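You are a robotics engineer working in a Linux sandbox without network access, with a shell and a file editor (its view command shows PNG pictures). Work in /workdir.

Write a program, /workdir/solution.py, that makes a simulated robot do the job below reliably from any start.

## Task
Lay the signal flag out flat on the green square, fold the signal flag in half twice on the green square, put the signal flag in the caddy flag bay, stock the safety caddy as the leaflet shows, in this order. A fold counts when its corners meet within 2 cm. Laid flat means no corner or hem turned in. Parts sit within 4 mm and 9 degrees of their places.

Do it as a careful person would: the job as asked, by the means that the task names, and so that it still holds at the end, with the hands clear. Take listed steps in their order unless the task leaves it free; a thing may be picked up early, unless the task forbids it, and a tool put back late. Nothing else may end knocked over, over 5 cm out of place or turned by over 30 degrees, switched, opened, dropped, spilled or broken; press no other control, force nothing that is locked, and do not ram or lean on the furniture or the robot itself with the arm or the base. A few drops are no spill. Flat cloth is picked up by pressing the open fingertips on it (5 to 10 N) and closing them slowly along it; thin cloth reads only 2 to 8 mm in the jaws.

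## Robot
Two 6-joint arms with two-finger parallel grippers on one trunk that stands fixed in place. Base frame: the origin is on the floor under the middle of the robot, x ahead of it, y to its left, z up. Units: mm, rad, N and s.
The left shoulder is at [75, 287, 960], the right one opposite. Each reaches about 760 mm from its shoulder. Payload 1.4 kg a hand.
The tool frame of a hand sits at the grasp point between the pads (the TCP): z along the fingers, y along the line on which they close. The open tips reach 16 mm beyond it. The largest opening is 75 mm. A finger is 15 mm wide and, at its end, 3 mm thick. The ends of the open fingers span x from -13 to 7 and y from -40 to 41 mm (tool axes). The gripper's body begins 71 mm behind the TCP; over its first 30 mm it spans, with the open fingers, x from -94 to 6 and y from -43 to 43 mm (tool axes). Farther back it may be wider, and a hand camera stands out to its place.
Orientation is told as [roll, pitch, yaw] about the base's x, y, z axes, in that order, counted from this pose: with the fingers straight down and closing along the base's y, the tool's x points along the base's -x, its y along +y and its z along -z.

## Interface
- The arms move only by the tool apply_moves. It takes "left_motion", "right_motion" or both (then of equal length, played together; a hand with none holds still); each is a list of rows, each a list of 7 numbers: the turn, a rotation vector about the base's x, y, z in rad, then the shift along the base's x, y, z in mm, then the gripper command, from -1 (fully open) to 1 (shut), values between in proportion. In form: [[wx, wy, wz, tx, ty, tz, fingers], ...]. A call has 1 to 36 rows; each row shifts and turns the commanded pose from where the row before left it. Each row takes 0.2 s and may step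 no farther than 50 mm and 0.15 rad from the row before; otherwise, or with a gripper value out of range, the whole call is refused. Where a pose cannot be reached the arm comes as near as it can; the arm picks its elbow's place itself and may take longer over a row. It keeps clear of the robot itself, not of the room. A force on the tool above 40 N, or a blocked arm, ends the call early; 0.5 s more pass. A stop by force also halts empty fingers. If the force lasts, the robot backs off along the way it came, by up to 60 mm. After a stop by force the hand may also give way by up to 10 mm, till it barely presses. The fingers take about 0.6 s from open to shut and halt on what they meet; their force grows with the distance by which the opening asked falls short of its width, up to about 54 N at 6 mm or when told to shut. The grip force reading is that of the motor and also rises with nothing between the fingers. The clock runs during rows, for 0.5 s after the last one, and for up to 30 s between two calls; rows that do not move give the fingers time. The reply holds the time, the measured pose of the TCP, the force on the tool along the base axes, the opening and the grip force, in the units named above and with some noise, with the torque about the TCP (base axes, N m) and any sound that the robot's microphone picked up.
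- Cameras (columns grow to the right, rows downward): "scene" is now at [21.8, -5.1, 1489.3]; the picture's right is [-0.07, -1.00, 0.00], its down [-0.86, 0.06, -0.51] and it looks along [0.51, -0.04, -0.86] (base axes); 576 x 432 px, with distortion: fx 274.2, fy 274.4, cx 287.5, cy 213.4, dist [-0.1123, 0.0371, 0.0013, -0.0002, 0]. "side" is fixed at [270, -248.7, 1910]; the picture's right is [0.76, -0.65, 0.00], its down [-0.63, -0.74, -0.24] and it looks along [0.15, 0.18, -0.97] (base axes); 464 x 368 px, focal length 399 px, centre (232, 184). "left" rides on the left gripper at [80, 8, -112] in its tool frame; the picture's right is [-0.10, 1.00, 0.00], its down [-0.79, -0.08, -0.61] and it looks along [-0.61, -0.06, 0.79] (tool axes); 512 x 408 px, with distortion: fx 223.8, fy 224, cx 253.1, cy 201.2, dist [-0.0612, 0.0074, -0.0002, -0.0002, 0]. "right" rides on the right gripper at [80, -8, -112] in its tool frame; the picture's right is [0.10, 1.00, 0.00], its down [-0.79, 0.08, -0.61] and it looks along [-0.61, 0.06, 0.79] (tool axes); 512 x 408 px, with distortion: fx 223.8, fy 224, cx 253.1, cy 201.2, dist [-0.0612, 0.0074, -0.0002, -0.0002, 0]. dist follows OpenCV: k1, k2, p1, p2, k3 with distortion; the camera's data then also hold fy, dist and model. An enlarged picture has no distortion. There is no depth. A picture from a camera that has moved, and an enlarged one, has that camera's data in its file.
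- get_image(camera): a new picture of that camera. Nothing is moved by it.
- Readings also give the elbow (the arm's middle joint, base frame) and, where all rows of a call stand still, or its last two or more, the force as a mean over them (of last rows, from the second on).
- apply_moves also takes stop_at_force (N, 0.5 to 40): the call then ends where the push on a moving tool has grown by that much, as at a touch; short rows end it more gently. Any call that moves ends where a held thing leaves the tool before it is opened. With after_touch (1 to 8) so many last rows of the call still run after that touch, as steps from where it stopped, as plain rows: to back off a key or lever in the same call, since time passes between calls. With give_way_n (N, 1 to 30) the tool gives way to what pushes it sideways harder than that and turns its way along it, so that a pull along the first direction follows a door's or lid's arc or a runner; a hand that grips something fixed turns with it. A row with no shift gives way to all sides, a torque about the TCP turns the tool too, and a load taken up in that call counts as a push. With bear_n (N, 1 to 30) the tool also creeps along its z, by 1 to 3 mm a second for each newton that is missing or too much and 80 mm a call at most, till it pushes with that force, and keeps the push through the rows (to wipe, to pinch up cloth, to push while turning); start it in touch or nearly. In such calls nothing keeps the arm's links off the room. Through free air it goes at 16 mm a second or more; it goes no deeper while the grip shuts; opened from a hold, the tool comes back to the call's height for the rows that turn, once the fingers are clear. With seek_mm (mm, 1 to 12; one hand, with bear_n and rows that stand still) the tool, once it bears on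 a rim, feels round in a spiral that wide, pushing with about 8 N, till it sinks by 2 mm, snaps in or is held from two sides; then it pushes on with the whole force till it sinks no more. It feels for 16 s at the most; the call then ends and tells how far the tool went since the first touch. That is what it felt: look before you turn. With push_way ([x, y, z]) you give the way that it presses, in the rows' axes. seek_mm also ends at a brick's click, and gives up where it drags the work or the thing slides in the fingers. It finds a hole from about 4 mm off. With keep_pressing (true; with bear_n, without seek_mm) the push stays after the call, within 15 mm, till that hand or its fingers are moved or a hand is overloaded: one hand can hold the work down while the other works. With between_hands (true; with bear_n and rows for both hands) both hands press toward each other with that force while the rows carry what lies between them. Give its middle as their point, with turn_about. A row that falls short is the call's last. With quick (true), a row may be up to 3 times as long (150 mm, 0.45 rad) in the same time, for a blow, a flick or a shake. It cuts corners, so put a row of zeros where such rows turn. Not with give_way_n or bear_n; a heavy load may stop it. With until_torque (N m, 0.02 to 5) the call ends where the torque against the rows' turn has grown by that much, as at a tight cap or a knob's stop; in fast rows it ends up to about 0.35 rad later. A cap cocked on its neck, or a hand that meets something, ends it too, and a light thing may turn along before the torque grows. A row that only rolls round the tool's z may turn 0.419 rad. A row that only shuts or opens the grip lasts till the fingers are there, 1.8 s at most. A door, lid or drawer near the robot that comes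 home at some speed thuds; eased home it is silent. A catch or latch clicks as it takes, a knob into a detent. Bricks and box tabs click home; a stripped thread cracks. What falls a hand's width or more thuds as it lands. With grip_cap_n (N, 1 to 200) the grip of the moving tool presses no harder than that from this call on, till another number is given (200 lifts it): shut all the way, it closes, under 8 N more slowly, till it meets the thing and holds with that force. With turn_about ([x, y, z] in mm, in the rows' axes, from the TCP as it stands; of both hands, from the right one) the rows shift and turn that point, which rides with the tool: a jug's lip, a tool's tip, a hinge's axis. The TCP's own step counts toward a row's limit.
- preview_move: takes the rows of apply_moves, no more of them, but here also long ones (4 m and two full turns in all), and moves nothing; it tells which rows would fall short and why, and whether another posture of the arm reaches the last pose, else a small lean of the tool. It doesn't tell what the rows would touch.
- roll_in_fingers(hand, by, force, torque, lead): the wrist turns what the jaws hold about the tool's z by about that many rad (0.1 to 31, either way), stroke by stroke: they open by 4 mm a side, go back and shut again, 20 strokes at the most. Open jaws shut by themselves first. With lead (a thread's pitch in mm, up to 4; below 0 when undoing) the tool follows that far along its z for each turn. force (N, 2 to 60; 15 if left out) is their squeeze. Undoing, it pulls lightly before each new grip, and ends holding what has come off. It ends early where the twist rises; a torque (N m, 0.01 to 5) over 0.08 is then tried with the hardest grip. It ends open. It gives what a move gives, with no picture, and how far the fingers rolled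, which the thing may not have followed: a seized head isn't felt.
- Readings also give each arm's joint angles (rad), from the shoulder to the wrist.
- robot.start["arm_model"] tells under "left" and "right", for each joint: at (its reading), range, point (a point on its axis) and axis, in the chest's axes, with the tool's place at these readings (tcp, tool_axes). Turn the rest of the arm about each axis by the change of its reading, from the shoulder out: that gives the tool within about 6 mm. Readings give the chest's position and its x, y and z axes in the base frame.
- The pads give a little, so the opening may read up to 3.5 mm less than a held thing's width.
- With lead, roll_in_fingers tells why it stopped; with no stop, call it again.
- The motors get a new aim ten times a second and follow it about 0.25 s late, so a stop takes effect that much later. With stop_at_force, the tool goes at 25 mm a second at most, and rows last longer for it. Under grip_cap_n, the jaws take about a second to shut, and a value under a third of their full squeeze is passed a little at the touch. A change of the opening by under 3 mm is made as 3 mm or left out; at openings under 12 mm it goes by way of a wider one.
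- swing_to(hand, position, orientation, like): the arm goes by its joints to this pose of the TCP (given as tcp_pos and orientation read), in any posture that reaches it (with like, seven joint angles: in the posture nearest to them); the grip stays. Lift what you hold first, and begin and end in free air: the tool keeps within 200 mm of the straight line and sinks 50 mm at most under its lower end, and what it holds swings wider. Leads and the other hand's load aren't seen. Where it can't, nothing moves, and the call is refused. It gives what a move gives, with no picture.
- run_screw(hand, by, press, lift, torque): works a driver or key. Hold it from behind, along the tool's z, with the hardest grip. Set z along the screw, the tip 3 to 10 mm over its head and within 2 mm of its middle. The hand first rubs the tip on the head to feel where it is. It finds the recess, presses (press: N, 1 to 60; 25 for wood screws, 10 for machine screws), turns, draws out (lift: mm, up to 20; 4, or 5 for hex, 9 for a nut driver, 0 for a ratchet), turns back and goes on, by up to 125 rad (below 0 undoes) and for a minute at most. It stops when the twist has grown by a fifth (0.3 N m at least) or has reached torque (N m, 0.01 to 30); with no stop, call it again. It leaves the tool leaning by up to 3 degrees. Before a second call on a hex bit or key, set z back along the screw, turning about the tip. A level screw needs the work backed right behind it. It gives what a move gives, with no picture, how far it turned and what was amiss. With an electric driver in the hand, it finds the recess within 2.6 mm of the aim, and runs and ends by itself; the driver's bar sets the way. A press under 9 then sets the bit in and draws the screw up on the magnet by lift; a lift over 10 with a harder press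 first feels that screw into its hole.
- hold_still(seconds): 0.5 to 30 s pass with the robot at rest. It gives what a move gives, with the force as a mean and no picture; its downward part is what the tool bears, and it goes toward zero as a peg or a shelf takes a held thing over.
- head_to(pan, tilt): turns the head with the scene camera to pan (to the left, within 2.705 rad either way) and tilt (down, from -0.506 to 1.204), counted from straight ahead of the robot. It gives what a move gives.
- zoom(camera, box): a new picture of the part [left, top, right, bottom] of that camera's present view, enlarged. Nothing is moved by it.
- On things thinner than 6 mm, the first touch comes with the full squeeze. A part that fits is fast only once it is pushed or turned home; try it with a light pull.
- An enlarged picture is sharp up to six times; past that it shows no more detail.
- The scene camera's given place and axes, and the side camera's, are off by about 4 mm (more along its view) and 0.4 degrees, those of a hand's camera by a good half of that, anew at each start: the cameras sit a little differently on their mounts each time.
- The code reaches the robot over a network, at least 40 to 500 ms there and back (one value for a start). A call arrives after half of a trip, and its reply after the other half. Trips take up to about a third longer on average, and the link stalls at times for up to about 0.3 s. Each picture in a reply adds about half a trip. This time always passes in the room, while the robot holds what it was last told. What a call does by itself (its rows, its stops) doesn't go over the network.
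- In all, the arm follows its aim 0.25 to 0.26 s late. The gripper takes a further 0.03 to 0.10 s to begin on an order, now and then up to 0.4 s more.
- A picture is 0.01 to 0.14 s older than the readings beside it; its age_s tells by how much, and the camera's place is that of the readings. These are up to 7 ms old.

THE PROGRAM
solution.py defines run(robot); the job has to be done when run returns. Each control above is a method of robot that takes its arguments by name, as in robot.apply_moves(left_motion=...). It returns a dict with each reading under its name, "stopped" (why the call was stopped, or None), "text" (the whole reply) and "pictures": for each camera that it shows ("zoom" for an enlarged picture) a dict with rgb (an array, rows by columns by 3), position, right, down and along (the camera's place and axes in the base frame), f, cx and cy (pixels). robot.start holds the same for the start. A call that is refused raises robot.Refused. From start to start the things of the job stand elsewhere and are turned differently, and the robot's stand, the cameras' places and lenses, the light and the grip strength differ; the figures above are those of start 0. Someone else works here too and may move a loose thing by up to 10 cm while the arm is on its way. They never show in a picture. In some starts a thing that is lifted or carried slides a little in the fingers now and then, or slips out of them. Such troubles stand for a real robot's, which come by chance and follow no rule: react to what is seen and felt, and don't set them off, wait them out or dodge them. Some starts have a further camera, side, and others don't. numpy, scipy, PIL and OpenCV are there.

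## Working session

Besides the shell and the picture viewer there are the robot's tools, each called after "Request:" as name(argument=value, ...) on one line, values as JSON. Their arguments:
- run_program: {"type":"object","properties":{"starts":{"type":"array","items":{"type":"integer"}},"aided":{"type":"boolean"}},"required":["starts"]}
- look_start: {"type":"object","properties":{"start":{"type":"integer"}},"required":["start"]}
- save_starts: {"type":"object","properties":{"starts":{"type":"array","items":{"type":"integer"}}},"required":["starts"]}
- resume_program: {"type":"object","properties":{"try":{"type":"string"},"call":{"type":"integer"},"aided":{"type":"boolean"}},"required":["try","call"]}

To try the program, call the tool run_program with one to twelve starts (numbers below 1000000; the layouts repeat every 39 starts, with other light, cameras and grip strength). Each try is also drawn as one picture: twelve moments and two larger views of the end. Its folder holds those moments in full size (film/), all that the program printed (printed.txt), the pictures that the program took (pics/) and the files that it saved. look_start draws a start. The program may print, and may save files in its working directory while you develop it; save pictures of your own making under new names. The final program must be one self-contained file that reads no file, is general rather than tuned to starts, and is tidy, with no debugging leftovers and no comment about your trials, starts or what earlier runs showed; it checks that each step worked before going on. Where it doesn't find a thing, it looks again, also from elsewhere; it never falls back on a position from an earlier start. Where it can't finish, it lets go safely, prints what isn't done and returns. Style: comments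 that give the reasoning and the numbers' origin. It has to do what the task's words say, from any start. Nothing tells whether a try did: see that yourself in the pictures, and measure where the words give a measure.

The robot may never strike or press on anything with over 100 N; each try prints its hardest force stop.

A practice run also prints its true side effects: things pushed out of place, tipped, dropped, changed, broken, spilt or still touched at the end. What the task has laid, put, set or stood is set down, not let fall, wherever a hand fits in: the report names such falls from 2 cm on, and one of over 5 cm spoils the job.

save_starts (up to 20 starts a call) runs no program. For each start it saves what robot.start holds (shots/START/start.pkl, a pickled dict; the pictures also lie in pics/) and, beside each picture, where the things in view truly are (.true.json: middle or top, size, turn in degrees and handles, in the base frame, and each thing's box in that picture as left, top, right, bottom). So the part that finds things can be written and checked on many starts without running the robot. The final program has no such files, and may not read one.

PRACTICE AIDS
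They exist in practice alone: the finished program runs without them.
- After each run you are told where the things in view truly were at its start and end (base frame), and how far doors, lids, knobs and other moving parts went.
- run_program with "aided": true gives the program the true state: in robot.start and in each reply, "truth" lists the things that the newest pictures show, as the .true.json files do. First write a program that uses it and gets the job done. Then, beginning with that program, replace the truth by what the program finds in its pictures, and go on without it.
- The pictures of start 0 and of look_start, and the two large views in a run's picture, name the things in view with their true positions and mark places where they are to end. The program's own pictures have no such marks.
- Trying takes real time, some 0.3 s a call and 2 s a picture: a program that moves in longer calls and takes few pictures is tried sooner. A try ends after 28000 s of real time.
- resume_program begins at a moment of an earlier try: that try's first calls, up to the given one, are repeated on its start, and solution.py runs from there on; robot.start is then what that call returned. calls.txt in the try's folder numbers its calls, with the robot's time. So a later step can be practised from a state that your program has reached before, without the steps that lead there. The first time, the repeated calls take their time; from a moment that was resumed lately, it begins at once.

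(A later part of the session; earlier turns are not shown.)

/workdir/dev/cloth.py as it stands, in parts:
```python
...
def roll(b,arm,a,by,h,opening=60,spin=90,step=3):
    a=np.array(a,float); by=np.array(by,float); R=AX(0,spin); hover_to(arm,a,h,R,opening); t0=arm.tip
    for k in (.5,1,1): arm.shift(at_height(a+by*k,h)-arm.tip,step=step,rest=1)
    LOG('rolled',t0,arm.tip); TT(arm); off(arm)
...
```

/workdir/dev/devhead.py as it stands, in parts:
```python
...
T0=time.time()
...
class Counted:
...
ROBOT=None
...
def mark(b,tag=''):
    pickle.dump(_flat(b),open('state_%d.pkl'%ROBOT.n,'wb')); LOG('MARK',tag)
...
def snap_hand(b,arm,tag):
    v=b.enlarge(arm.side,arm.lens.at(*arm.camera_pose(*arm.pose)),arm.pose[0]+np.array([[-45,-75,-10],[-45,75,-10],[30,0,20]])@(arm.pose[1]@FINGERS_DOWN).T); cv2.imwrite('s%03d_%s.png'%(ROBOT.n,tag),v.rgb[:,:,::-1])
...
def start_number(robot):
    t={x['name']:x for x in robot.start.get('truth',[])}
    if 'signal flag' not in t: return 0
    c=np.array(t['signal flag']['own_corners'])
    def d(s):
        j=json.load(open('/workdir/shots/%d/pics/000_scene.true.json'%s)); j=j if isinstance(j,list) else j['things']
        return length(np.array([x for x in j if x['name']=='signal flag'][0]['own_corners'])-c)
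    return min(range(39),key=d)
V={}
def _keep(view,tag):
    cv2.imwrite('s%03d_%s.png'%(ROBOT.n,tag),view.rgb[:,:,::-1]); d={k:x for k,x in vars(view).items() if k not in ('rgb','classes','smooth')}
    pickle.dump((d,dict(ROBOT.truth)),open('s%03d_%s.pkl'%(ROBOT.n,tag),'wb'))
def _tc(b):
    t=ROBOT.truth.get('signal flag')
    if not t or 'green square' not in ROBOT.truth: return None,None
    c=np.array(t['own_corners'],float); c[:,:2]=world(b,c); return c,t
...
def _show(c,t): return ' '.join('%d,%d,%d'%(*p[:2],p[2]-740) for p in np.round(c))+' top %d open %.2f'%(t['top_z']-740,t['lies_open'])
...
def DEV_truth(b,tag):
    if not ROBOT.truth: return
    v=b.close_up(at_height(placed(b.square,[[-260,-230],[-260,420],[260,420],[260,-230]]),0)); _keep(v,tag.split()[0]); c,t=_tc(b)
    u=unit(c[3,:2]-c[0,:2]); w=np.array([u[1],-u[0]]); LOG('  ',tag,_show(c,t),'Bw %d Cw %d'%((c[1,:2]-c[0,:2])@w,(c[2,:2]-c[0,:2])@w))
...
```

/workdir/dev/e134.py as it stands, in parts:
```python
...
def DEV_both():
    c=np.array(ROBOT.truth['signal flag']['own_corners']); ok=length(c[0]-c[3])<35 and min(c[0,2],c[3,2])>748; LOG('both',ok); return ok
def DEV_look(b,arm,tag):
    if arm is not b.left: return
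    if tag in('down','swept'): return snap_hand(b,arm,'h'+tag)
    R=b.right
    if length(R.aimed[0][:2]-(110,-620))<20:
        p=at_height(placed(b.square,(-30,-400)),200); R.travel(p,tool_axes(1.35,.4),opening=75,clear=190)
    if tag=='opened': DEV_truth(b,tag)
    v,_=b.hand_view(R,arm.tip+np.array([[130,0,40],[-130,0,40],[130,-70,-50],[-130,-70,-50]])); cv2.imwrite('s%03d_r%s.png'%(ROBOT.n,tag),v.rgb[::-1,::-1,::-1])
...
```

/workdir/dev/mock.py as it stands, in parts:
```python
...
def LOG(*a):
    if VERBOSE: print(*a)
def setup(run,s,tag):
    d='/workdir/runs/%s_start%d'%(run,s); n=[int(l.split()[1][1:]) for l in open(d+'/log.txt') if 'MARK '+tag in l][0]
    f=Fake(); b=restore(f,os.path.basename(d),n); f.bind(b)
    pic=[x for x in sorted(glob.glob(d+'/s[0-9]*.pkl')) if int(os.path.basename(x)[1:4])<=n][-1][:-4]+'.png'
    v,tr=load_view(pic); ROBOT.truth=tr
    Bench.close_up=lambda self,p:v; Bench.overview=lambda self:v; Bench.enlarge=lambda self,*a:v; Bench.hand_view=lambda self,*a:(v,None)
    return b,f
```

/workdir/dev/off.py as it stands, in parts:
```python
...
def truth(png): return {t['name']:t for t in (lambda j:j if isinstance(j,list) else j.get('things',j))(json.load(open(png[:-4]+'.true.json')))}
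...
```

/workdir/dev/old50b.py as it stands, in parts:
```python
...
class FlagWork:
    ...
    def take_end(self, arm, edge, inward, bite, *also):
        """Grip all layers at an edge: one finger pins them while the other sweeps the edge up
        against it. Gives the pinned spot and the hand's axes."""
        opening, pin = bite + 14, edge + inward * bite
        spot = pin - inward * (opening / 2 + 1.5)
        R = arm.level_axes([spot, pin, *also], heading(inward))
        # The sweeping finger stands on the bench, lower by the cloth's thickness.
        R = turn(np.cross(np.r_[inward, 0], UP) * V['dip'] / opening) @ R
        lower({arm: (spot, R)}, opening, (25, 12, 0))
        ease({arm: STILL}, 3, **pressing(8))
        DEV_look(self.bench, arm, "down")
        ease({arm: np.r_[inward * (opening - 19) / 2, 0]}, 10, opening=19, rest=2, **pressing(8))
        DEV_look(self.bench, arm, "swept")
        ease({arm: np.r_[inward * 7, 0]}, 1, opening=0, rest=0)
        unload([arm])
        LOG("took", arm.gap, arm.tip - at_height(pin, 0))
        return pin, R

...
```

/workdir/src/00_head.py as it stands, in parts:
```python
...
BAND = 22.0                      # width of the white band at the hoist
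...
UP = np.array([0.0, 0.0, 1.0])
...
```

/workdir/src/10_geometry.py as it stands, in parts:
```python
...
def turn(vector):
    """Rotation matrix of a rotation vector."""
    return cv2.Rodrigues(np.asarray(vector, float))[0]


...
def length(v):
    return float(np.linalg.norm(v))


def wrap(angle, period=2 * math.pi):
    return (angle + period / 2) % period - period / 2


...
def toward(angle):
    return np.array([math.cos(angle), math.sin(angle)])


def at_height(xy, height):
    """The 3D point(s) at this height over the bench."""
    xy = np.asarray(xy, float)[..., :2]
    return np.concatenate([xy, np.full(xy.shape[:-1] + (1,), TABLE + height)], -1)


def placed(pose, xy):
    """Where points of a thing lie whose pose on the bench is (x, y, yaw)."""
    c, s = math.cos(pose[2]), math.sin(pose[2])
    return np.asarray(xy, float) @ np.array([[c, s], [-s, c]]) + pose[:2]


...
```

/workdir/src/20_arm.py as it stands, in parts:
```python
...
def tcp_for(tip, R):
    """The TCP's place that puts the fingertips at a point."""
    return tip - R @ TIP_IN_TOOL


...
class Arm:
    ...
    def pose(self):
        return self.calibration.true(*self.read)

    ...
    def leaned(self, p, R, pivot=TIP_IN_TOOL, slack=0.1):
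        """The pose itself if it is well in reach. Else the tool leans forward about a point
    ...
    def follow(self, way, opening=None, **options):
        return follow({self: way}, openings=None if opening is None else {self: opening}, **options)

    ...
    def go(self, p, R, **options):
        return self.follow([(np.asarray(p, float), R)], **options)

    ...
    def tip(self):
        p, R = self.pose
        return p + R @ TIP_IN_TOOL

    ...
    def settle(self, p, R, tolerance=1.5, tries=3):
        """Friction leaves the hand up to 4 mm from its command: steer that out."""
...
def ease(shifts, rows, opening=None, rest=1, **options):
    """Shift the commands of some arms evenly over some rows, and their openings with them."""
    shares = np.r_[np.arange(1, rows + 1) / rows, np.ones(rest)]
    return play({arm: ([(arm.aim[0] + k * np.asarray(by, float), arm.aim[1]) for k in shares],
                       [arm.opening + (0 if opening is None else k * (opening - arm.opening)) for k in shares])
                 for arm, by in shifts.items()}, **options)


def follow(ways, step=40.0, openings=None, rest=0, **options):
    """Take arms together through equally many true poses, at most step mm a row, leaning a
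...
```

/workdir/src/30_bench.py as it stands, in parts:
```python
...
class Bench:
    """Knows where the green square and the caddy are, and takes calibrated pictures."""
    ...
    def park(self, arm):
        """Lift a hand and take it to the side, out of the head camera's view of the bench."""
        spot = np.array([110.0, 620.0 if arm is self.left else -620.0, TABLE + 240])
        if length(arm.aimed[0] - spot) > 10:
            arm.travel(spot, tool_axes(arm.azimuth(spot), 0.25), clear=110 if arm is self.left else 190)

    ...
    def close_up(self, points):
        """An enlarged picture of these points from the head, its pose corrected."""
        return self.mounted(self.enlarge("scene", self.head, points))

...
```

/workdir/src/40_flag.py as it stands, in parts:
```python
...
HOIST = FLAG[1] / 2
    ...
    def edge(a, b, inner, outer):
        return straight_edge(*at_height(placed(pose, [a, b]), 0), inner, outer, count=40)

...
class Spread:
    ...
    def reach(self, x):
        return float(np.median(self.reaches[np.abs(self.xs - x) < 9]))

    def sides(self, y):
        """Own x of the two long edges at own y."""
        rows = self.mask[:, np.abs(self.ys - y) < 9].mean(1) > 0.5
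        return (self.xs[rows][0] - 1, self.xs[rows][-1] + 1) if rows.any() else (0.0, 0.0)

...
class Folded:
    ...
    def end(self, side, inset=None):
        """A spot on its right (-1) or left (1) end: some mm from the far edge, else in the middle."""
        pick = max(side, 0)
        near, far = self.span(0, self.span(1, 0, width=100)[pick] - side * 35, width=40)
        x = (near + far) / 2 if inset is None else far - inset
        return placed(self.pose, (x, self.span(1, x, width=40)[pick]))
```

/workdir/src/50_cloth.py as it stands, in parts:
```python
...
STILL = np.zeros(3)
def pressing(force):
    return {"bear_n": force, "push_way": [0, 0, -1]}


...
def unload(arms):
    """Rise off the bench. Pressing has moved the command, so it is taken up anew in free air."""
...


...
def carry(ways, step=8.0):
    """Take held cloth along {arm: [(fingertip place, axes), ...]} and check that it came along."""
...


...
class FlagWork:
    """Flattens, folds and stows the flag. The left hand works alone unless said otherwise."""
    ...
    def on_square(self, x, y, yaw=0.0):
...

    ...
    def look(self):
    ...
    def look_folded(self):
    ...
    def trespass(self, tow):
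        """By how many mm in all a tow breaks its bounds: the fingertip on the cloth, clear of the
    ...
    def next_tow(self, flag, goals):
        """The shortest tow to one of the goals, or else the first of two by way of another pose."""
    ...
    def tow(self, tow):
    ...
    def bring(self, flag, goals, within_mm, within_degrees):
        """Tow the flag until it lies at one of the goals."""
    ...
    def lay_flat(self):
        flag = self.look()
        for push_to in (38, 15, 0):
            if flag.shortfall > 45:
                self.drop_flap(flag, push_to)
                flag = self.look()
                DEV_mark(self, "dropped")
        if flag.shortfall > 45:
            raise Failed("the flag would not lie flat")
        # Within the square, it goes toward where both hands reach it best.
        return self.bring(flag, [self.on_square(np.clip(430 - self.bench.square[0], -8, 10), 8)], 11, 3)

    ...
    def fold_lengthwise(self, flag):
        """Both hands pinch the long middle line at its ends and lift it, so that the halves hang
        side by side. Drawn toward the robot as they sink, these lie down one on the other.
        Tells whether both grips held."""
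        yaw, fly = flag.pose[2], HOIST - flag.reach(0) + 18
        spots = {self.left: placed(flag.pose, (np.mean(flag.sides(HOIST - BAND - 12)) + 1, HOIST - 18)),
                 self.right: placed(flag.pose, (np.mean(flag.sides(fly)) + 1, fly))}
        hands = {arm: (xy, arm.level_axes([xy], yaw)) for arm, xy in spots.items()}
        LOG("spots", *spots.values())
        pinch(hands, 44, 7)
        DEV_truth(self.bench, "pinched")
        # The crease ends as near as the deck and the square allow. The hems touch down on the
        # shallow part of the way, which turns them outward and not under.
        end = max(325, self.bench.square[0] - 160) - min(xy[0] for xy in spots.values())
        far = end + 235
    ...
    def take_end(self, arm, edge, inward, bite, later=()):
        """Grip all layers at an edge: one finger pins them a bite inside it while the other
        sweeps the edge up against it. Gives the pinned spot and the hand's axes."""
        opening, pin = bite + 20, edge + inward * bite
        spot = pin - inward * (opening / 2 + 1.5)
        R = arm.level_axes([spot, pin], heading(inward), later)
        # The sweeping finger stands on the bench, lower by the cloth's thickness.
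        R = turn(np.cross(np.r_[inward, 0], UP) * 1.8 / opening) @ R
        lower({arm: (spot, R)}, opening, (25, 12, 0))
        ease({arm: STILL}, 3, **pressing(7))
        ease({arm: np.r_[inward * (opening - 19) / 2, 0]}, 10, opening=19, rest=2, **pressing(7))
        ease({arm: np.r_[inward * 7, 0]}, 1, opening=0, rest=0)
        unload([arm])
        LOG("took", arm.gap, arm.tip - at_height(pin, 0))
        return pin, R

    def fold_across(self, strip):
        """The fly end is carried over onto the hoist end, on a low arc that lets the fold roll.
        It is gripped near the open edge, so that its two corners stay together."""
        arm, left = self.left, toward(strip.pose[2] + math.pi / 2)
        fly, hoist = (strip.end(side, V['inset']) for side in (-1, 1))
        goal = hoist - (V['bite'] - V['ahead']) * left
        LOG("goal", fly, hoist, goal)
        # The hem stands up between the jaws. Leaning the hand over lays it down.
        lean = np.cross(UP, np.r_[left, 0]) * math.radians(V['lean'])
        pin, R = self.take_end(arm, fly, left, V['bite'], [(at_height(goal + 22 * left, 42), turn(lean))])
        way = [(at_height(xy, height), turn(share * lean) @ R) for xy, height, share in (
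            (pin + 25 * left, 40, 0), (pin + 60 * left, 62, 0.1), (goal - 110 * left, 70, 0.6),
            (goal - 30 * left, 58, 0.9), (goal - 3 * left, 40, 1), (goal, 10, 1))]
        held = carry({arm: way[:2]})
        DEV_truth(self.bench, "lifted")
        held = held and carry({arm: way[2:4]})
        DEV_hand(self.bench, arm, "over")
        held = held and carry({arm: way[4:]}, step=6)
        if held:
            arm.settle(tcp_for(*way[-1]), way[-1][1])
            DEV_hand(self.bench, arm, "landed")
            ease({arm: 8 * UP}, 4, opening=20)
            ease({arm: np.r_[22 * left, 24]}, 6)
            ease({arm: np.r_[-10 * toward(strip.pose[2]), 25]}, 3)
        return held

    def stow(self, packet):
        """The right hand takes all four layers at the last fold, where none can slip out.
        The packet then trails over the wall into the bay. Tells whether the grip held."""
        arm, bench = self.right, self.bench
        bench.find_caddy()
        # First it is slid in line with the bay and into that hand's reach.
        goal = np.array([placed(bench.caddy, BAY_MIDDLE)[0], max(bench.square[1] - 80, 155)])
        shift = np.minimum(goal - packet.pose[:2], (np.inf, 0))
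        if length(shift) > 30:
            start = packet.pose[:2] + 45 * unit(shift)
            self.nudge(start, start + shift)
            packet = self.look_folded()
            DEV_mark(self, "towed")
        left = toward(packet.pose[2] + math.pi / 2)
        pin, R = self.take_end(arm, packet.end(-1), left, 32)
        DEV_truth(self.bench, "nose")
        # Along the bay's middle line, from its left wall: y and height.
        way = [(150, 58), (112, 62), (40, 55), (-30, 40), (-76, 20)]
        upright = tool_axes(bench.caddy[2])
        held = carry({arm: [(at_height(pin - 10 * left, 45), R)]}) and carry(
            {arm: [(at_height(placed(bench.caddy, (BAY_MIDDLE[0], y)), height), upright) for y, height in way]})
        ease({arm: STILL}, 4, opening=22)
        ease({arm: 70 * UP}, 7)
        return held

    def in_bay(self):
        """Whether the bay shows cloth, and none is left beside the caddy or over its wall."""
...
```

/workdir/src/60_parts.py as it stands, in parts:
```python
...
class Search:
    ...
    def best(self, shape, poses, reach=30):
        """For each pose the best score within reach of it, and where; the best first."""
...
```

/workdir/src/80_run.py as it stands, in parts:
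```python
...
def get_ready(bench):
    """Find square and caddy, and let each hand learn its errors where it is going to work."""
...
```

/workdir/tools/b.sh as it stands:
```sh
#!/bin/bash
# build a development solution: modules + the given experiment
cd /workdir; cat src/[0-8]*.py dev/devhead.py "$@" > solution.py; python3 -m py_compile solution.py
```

```bash
cd /workdir && cp src/50_cloth.py dev/old50c.py && python3 - <<'E'
p='src/50_cloth.py'; s=open(p).read()
def rep(a,b):
    global s
    assert s.count(a)==1,a
    s=s.replace(a,b)
rep('''        # Within the square, it goes toward where both hands reach it best.
        return self.bring(flag, [self.on_square(np.clip(430 - self.bench.square[0], -8, 10), 8)], 11, 3)''',
'''        # Within the square, it goes toward where both hands reach it best, the hoist to the right.
        return self.bring(flag, [self.on_square(np.clip(430 - self.bench.square[0], -8, 10), 8, math.pi)], 11, 3)''')
rep('''        yaw, fly = flag.pose[2], HOIST - flag.reach(0) + 18
        spots = {self.left: placed(flag.pose, (np.mean(flag.sides(HOIST - BAND - 12)) + 1, HOIST - 18)),
                 self.right: placed(flag.pose, (np.mean(flag.sides(fly)) + 1, fly))}''',
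'''        yaw, fly = wrap(flag.pose[2] + math.pi), HOIST - flag.reach(0) + 18
        spots = {self.left: placed(flag.pose, (np.mean(flag.sides(fly)) - 1, fly)),
                 self.right: placed(flag.pose, (np.mean(flag.sides(HOIST - BAND - 12)) - 1, HOIST - 18))}''')
rep('''        ease({arm: np.r_[inward * (opening - 19) / 2, 0]}, 10, opening=19, rest=2, **pressing(7))''',
'''        ease({arm: np.r_[inward * ((opening - 19) / 2 + V['over']), 0]}, 10, opening=19, rest=2, **pressing(8))
        DEV_look(self.bench, arm, "swept")''')
rep('''        ease({arm: STILL}, 3, **pressing(7))
        ease({arm: np.r_[inward''','''        ease({arm: STILL}, 3, **pressing(8))
        DEV_look(self.bench, arm, "down")
        ease({arm: np.r_[inward''')
rep("opening, pin = bite + 20, edge","opening, pin = bite + 16, edge")
i=s.index('    def fold_across'); j=s.index('    def stow(')
s=s[:i]+'''    def fold_across(self, strip):
        """The hoist end is carried over onto the fly end, on a low arc that lets the fold roll.
        It is gripped near the open edge, so that its two corners stay together."""
        arm, ahead, left = self.left, toward(strip.pose[2]), toward(strip.pose[2] + math.pi / 2)
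        hoist, fly = (strip.end(side, V['inset']) for side in (-1, 1))
        goal = fly - (V['bite'] - V['ahead']) * left
        LOG("goal", hoist, fly, goal)
        # The hem stands up between the jaws. Leaning the hand over starts to lay it down.
        lean = np.cross(UP, np.r_[left, 0]) * math.radians(V['lean'])
        pin, R = self.take_end(arm, hoist, left, V['bite'], [(at_height(goal + 22 * left, 42), turn(lean))])
        way = [(at_height(xy, height), turn(share * lean) @ R) for xy, height, share in (
            (pin + 25 * left, 40, 0), (pin + 60 * left, 62, 0.1), (goal - 110 * left, 70, 0.6),
            (goal - 30 * left, 58, 0.9), (goal - 3 * left, 40, 1), (goal, 10, 1))]
        held = carry({arm: way[:2]})
        DEV_truth(self.bench, "lifted")
        if not DEV_both():
            carry({arm: [way[0], (at_height(pin - 10 * left, 10), R)]})
            ease({arm: STILL}, 4, opening=40)
            ease({arm: 70 * UP}, 7)
            return False
        held = held and carry({arm: way[2:4]})
        held = held and carry({arm: way[4:]}, step=6)
        if held:
            arm.settle(tcp_for(*way[-1]), way[-1][1])
            DEV_close(self.bench, arm, "landed")
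            ease({arm: 6 * UP}, 4, opening=16)
            ease({arm: -36 * way[-1][1][:, 2]}, 6)
            ease({arm: 25 * UP}, 3)
            DEV_close(self.bench, arm, "opened")
            self.iron(fly + (V['inset'] - 12) * ahead, left, R)
        return held

    def iron(self, spot, outward, R):
        """Lay down a hem that was left standing at a spot on the cloth's edge."""
        arm = self.left
        way = [(tcp_for(at_height(spot + out * outward, height), R), R) for out, height in ((-48, 55), (-48, 24), (-24, 12), (-6, 6))]
        arm.go(*arm.leaned(*way[0]), opening=0)
        arm.settle(*arm.leaned(*way[1]))
        follow({arm: [arm.leaned(*pose) for pose in way[2:]]}, step=5)
        LOG("ironing", arm.tip - at_height(spot, 0))
        ease({arm: STILL}, 3, **pressing(3))
        unload([arm])

'''+s[j:]
open(p,'w').write(s)
E
grep -n "def go" -A12 src/20_arm.py; grep -n "def settle" -A14 src/20_arm.py; grep -n "def leaned" -A22 src/20_arm.py;  grep -n "def level_axes" -A22 src/20_arm.py; grep -n "^def ease" -A14 src/20_arm.py; grep -n "^def follow" -A16 src/20_arm.py; cat /tmp/m1.py; cat dev/mock.py | head -50
```

```text
220:    def go(self, p, R, **options):
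221-        return self.follow([(np.asarray(p, float), R)], **options)
222-
223-    def travel(self, p, R, opening=None, clear=None):
224-        """Rise until the fingertips are so far over the bench, swing across, and go to a pose.
225-        Unless told, the right hand keeps over the tallest part (128 mm) on its side."""
226-        start, axes = self.aimed
227-        clear = clear or (150 if self.side == "right" else 90)
228-        z = TABLE + clear + TIP_IN_TOOL[2]
229-        start, above = (np.r_[spot[:2], max(spot[2], z)] for spot in (start, p))
230-        parts = math.ceil(length(above - start) / 90 + 0.01)
231-        return self.follow([(start, axes), *self.sweep((start, axes), (above, R), parts), (p, R)],
232-                           step=48, opening=opening)
253:    def settle(self, p, R, tolerance=1.5, tries=3):
254-        """Friction leaves the hand up to 4 mm from its command: steer that out."""
255-        goal_p, goal_R = self.calibration.reading(np.asarray(p, float), R)
256-        for _ in range(tries):
257-            off, twist = goal_p - self.read[0], turn_of(goal_R @ self.read[1].T)
258-            if length(off) < tolerance and length(twist) < 0.02:
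259-                break
260-            off, twist = off * min(1, 15 / (length(off) + 1e-9)), np.clip(twist, -0.05, 0.05)
261-            self.play([(self.aim[0] + 0.8 * off, turn(0.6 * twist) @ self.aim[1])] * 3)
262-
263-    def camera_pose(self, p, R):
264-        return p + R @ self.mount[0], R @ self.mount[1]
265-
266-    def hand_pose(self, view):
267-        R = view.R @ self.mount[1].T
166:    def leaned(self, p, R, pivot=TIP_IN_TOOL, slack=0.1):
167-        """The pose itself if it is well in reach. Else the tool leans forward about a point
168-        of its own, just far enough: that brings the wrist nearer and unbends it."""
169-        azimuth = self.azimuth(p)
170-        axis = np.array([math.sin(azimuth), -math.cos(azimuth), 0])
171-        best = (-np.inf, p, R)
172-        for angle in np.radians(np.arange(0, 80, 1.5)):
173-            axes = turn(axis * angle) @ R
174-            spot = p + (R - axes) @ pivot
175-            room = self.slack(spot, axes)
176-            if room > best[0]:
177-                best = (room, spot, axes)
178-            if room > slack:
179-                break
180-        return best[1:]
181-
182-    def level_axes(self, spots, closing, later=()):
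183-        """The most upright, least spun axes that reach all these spots on the bench with both
184-        fingertips level, closing along a heading, and then some later (fingertip place, turn)."""
185-        stations = [(at_height(xy, 5), np.eye(3)) for xy in spots] + list(later)
186-        yaws = sorted((closing - math.pi / 2, closing + math.pi / 2),
187-                      key=lambda yaw: abs(wrap(yaw - self.azimuth(spots[0]))))
188-        choices = [tool_axes(yaw, tilt) for tilt in np.radians(np.arange(0, 46, 3)) for yaw in yaws]
182:    def level_axes(self, spots, closing, later=()):
183-        """The most upright, least spun axes that reach all these spots on the bench with both
184-        fingertips level, closing along a heading, and then some later (fingertip place, turn)."""
185-        stations = [(at_height(xy, 5), np.eye(3)) for xy in spots] + list(later)
186-        yaws = sorted((closing - math.pi / 2, closing + math.pi / 2),
187-                      key=lambda yaw: abs(wrap(yaw - self.azimuth(spots[0]))))
188-        choices = [tool_axes(yaw, tilt) for tilt in np.radians(np.arange(0, 46, 3)) for yaw in yaws]
189-        return max(choices, key=lambda R: min(0.13, *(
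190-            self.slack(tcp_for(tip, turned @ R), turned @ R) for tip, turned in stations)))
191-
192-    def row(self, pose, opening):
193-        """The row that takes the commanded pose to this reading."""
194-        (p, R), fingers = pose, np.clip(1 - 2 * opening / FULL_GAP, -1, 1)
195-        row = [*turn_of(R @ self.aim[1].T), *(p - self.aim[0]), fingers]
196-        self.aim, self.opening = pose, opening
197-        return [float(value) for value in row]
198-
199-    def play(self, poses, openings=None, **options):
200-        return play({self: (poses, openings or [self.opening] * len(poses))}, **options)
201-
202-    def follow(self, way, opening=None, **options):
203-        return follow({self: way}, openings=None if opening is None else {self: opening}, **options)
204-
310:def ease(shifts, rows, opening=None, rest=1, **options):
311-    """Shift the commands of some arms evenly over some rows, and their openings with them."""
312-    shares = np.r_[np.arange(1, rows + 1) / rows, np.ones(rest)]
313-    return play({arm: ([(arm.aim[0] + k * np.asarray(by, float), arm.aim[1]) for k in shares],
314-                       [arm.opening + (0 if opening is None else k * (opening - arm.opening)) for k in shares])
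315-                 for arm, by in shifts.items()}, **options)
316-
317-
318-def follow(ways, step=40.0, openings=None, rest=0, **options):
319-    """Take arms together through equally many true poses, at most step mm a row, leaning a
320-    tool where it would be out of reach; then stand still for some rows."""
321-    at, rows = {arm: arm.aimed for arm in ways}, []
322-    for poses in zip(*ways.values()):
323-        goal = dict(zip(ways, poses))
324-        rows += [{arm: arm.calibration.reading(*arm.leaned(*row[arm], slack=0.07)) for arm in ways}
318:def follow(ways, step=40.0, openings=None, rest=0, **options):
319-    """Take arms together through equally many true poses, at most step mm a row, leaning a
320-    tool where it would be out of reach; then stand still for some rows."""
321-    at, rows = {arm: arm.aimed for arm in ways}, []
322-    for poses in zip(*ways.values()):
323-        goal = dict(zip(ways, poses))
324-        rows += [{arm: arm.calibration.reading(*arm.leaned(*row[arm], slack=0.07)) for arm in ways}
325-                 for row in divide(at, goal, step)]
326-        at = goal
327-    rows += rows[-1:] * rest
328-    return play({arm: ([row[arm] for row in rows], [(openings or {}).get(arm, arm.opening)] * len(rows))
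329-                 for arm in ways}, longest=min(49.0, 1.5 * step), **options)
330-
331-
exec(open('/workdir/dev/mock.py').read())
V.update(inset=40,bite=30,ahead=14,lean=48)
Bench.find_caddy=lambda s:None
for s in (1,2,3,4,5,6,7,8,10,11,12,16):
    b,f=setup('134',s,'flat'); w=FlagWork(b); V['slip']=('left',s%2*3,40); w.fold_lengthwise(w.look())
    b,f=setup('134',s,'one'); w=FlagWork(b); te=w.take_end
    def t2(*a):
        r=te(*a); print('start',s,b.square.round(),'tilt',round(math.degrees(math.acos(-r[1][2,2])))); return r
    w.take_end=t2; w.fold_across(w.look_folded()); b.park(b.left); print('   low',round(f.low,2))
    b,f=setup('134',s,'two'); w=FlagWork(b); w.stow(w.look_folded())
# offline dry run: kinematic robot, saved pictures
import os,sys,glob,pickle
os.makedirs('/tmp/mock',exist_ok=True); os.chdir('/tmp/mock')
exec(open('/workdir/solution.py').read())
def load_view(f):
    d,tr=pickle.load(open(f[:-4]+'.pkl','rb'))
    v=object.__new__(View); vars(v).update(d); v.rgb=np.ascontiguousarray(cv2.imread(f)[:,:,::-1]); v.classes=colour_classes(v.rgb); v.smooth=cv2.GaussianBlur(v.rgb.astype(np.float32),(0,0),.7)
    return v,tr
class Fake:
    Refused=RuntimeError; start={}
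    def __init__(s): s.low=9; s.rows=0
    def bind(s,b): s.b=b; s.p={a.side:[a.aim[0].copy(),a.aim[1].copy(),75.] for a in (b.left,b.right)}
    def reply(s):
        r={'stopped':None,'text':'','clock':0}
        for h,(p,R,g) in s.p.items():
            r.update({h+'_tcp_pos':p.tolist(),h+'_orientation':Rotation.from_matrix(R@FINGERS_DOWN.T).as_euler('xyz').tolist(),h+'_finger_gap':max(g,2.),h+'_wrist_force':[0,0,0],h+'_ft_torque':[0,0,0],h+'_grip_force':0})
        return r
    def hold_still(s,**k): return s.reply()
    head_to=hold_still
    def apply_moves(s,**k):
        for h in s.p:
            rows=k.get(h+'_motion',[]); assert len(rows)<=36; s.rows+=len(rows)
            for w in rows:
                assert length(w[:3])<=.15 and length(w[3:6])<=50,w
                s.p[h]=[s.p[h][0]+w[3:6],turn(w[:3])@s.p[h][1],(1-w[6])*37.5]
                q=joint_angles(h,*s.p[h][:2]); room=np.minimum(q-JOINT_LOW,JOINT_HIGH-q); s.low=min(s.low,room.min())
                if room.min()<.03: print('TIGHT',h,s.p[h][0].round(),room.round(2))
            if rows and VERBOSE: a=getattr(s.b,h); p,R=a.calibration.true(*s.p[h][:2]); print('  ',h,len(rows),(p+R@TIP_IN_TOOL).round(),'tilt',round(math.degrees(math.acos(min(1,-R[2,2])))),'gap',round(s.p[h][2]),{x:y for x,y in k.items() if 'motion' not in x and x!='push_way'})
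        return s.reply()
VERBOSE=0
def LOG(*a):
    if VERBOSE: print(*a)
def setup(run,s,tag):
    d='/workdir/runs/%s_start%d'%(run,s); n=[int(l.split()[1][1:]) for l in open(d+'/log.txt') if 'MARK '+tag in l][0]
    f=Fake(); b=restore(f,os.path.basename(d),n); f.bind(b)
    pic=[x for x in sorted(glob.glob(d+'/s[0-9]*.pkl')) if int(os.path.basename(x)[1:4])<=n][-1][:-4]+'.png'
    v,tr=load_view(pic); ROBOT.truth=tr
    Bench.close_up=lambda self,p:v; Bench.overview=lambda self:v; Bench.enlarge=lambda self,*a:v; Bench.hand_view=lambda self,*a:(v,None)
    return b,f
```

```bash
cd /workdir && cat > dev/e136.py <<'E'
def DEV_both():
    c=np.array(ROBOT.truth['signal flag']['own_corners']); ok=min(c[0,2],c[3,2])>765 or V.get('mock'); LOG('both',ok); return ok
def DEV_look(b,arm,tag):
    if arm is b.left and not V.get('mock'): snap_hand(b,arm,'h'+tag)
def DEV_close(b,arm,tag):
    v=b.close_up(at_height(arm.tip[:2]+np.array([[-110,-110],[-110,70],[90,70],[90,-110]]),0)); _keep(v,tag); c,t=_tc(b); LOG('  ',tag,_show(c,t),'tip',arm.tip-[0,0,740])
def run(robot):
    n=start_number(robot)
    try:
        b=Bench(Counted(robot)); get_ready(b); LOG('start',n); mark(b,'ready')
        V.update(inset=[28,40][n//4%2],bite=[33,43][n%2],ahead=10,lean=[50,25][n//2%2],over=[5,0,5][n%3],limit=330)
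        LOG(V); w=FlagWork(b)
        try:
            flag=w.lay_flat(); mark(b,'flat')
            if not w.fold_lengthwise(flag): LOG('FAILED slip'); return
            strip=w.look_folded(); mark(b,'one')
            for k in range(2):
                held=w.fold_across(strip); strip=w.look_folded()
                if held: break
                V.update(bite=52,over=8); LOG('RETRY')
            mark(b,'two')
            if held and time.time()-T0<1450:
                V.update(over=0,mock=1); w.stow(strip); w.in_bay()
        except Failed as e: LOG('FAILED',e)
    except SystemExit: LOG('LIMIT')
E
tools/b.sh dev/e136.py; cat > /tmp/m1.py <<'E'
exec(open('/workdir/dev/mock.py').read())
V.update(inset=28,bite=43,ahead=10,lean=50,over=5,mock=1)
Bench.find_caddy=lambda s:None
for s in (22,24,25,26,27,29,31,32,33):
    b,f=setup('135',s,'dropped'); w=FlagWork(b); flag=w.look(); goal=w.on_square(np.clip(430-b.square[0],-8,10),8,math.pi); out=[]
    for k in range(3):
        t=w.next_tow(flag,[goal]); out.append((round(t.run),round(math.degrees(t.angle)),round(w.trespass(t)),t.contact.round())); w.tow(t); flag.pose=t.pose(1)
        if length(flag.pose[:2]-goal[:2])<1: break
    print(s,b.square.round(),out)
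    w.fold_lengthwise(flag)
    b,f=setup('135',s,'one'); w=FlagWork(b)
    VERBOSE=s==29
    w.fold_across(w.look_folded()); VERBOSE=0; b.park(b.left); print('   low',round(f.low,2))
E
python3 /tmp/m1.py 2>&1 | cut -c1-200
```

```text
22 [431.  63.  -0.] [(234, -45, 0, array([ -23., -101.])), (217, -45, 0, array([-83., 110.]))]
   low 0.36
24 [381. 219.   0.] [(228, -45, 0, array([-85., -65.])), (213, -45, 0, array([ 15., 135.]))]
   low 0.17
25 [479. 218.   0.] [(239, -46, 0, array([-36., -91.])), (221, -46, 0, array([-76., 120.]))]
   low 0.18
26 [435. 113.  -0.] [(236, -46, 0, array([-30., -95.])), (219, -46, 0, array([-60., 125.]))]
   low 0.26
27 [387. 164.   0.] [(228, -45, 0, array([-84., -67.])), (214, -45, 0, array([ 16., 134.]))]
   low 0.23
29 [431. 159.  -0.] [(229, -46, 0, array([-80., -71.])), (215, -46, 0, array([ 22., 132.]))]
FOLDED [381. 173.   2.] [149. 372.] 443,363,0 454,-13,0 449,-12,1 437,357,1 top 11 open 0.48 {'AD': 9, 'BC': 5, 'AB': 376, 'DC': 369, 'AC': 375, 'BD': 370}
goal [427.92 -14.71] [419.27 359.27] [420.2  326.29]
   left 24 [428.  -3. 800.] tilt 2 gap 59 {}
   left 3 [428.  -3. 775.] tilt 2 gap 59 {}
   left 4 [428.  -3. 765.] tilt 2 gap 59 {}
   left 4 [428.  -3. 752.] tilt 2 gap 59 {}
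   left 4 [428.  -3. 740.] tilt 2 gap 59 {}
   left 4 [428.  -3. 740.] tilt 2 gap 59 {'bear_n': 8}
   left 12 [427.  22. 740.] tilt 2 gap 19 {'bear_n': 8}
   left 1 [427.  29. 740.] tilt 2 gap 0 {}
   left 6 [426.  29. 762.] tilt 2 gap 0 {}
took 2.0 [-0.28  0.89 22.12]
   left 10 [425.  88. 802.] tilt 3 gap 0 {}
carried [425.01  88.25 802.  ] 2.0
   lifted 443,363,0 454,-13,0 449,-12,1 437,357,1 top 11 open 0.48 Bw -273 Cw -269
both 1
   left 28 [421. 296. 798.] tilt 43 gap 0 {}
carried [421.05 296.3  798.  ] 2.0
   left 12 [420. 326. 750.] tilt 48 gap 0 {}
carried [420.2  326.29 750.  ] 2.0
   landed 443,363,0 454,-13,0 449,-12,1 437,357,1 top 11 open 0.48 tip [420.2  326.29  10.  ]
   left 5 [420. 326. 756.] tilt 48 gap 16 {}
   left 7 [419. 353. 779.] tilt 48 gap 16 {}
   left 4 [419. 353. 804.] tilt 48 gap 16 {}
   opened 443,363,0 454,-13,0 449,-12,1 437,357,1 top 11 open 0.48 tip [419.33 353.45  64.4 ]
   left 7 [437. 312. 795.] tilt 2 gap 0 {}
   left 3 [437. 312. 783.] tilt 2 gap 0 {}
   left 3 [437. 312. 771.] tilt 2 gap 0 {}
   left 3 [437. 312. 765.] tilt 2 gap 0 {}
   left 10 [435. 354. 746.] tilt 2 gap 0 {}
ironing [ 0.17 -6.    6.  ]
   left 4 [435. 354. 746.] tilt 2 gap 0 {'bear_n': 3}
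   left 6 [435. 354. 768.] tilt 2 gap 0 {}
   low 0.16
31 [438. 162.  -0.] [(227, -46, 0, array([-80., -74.])), (216, -46, 0, array([ 23., 128.]))]
   low 0.15
32 [386. 112.   0.] [(230, -46, 0, array([-83., -66.])), (214, -46, 0, array([ 17., 137.]))]
   low 0.21
33 [435. 266.  -0.] [(238, -46, 0, array([-93., -51.])), (219, -46, 0, array([  1., 155.]))]
   low 0.13
```

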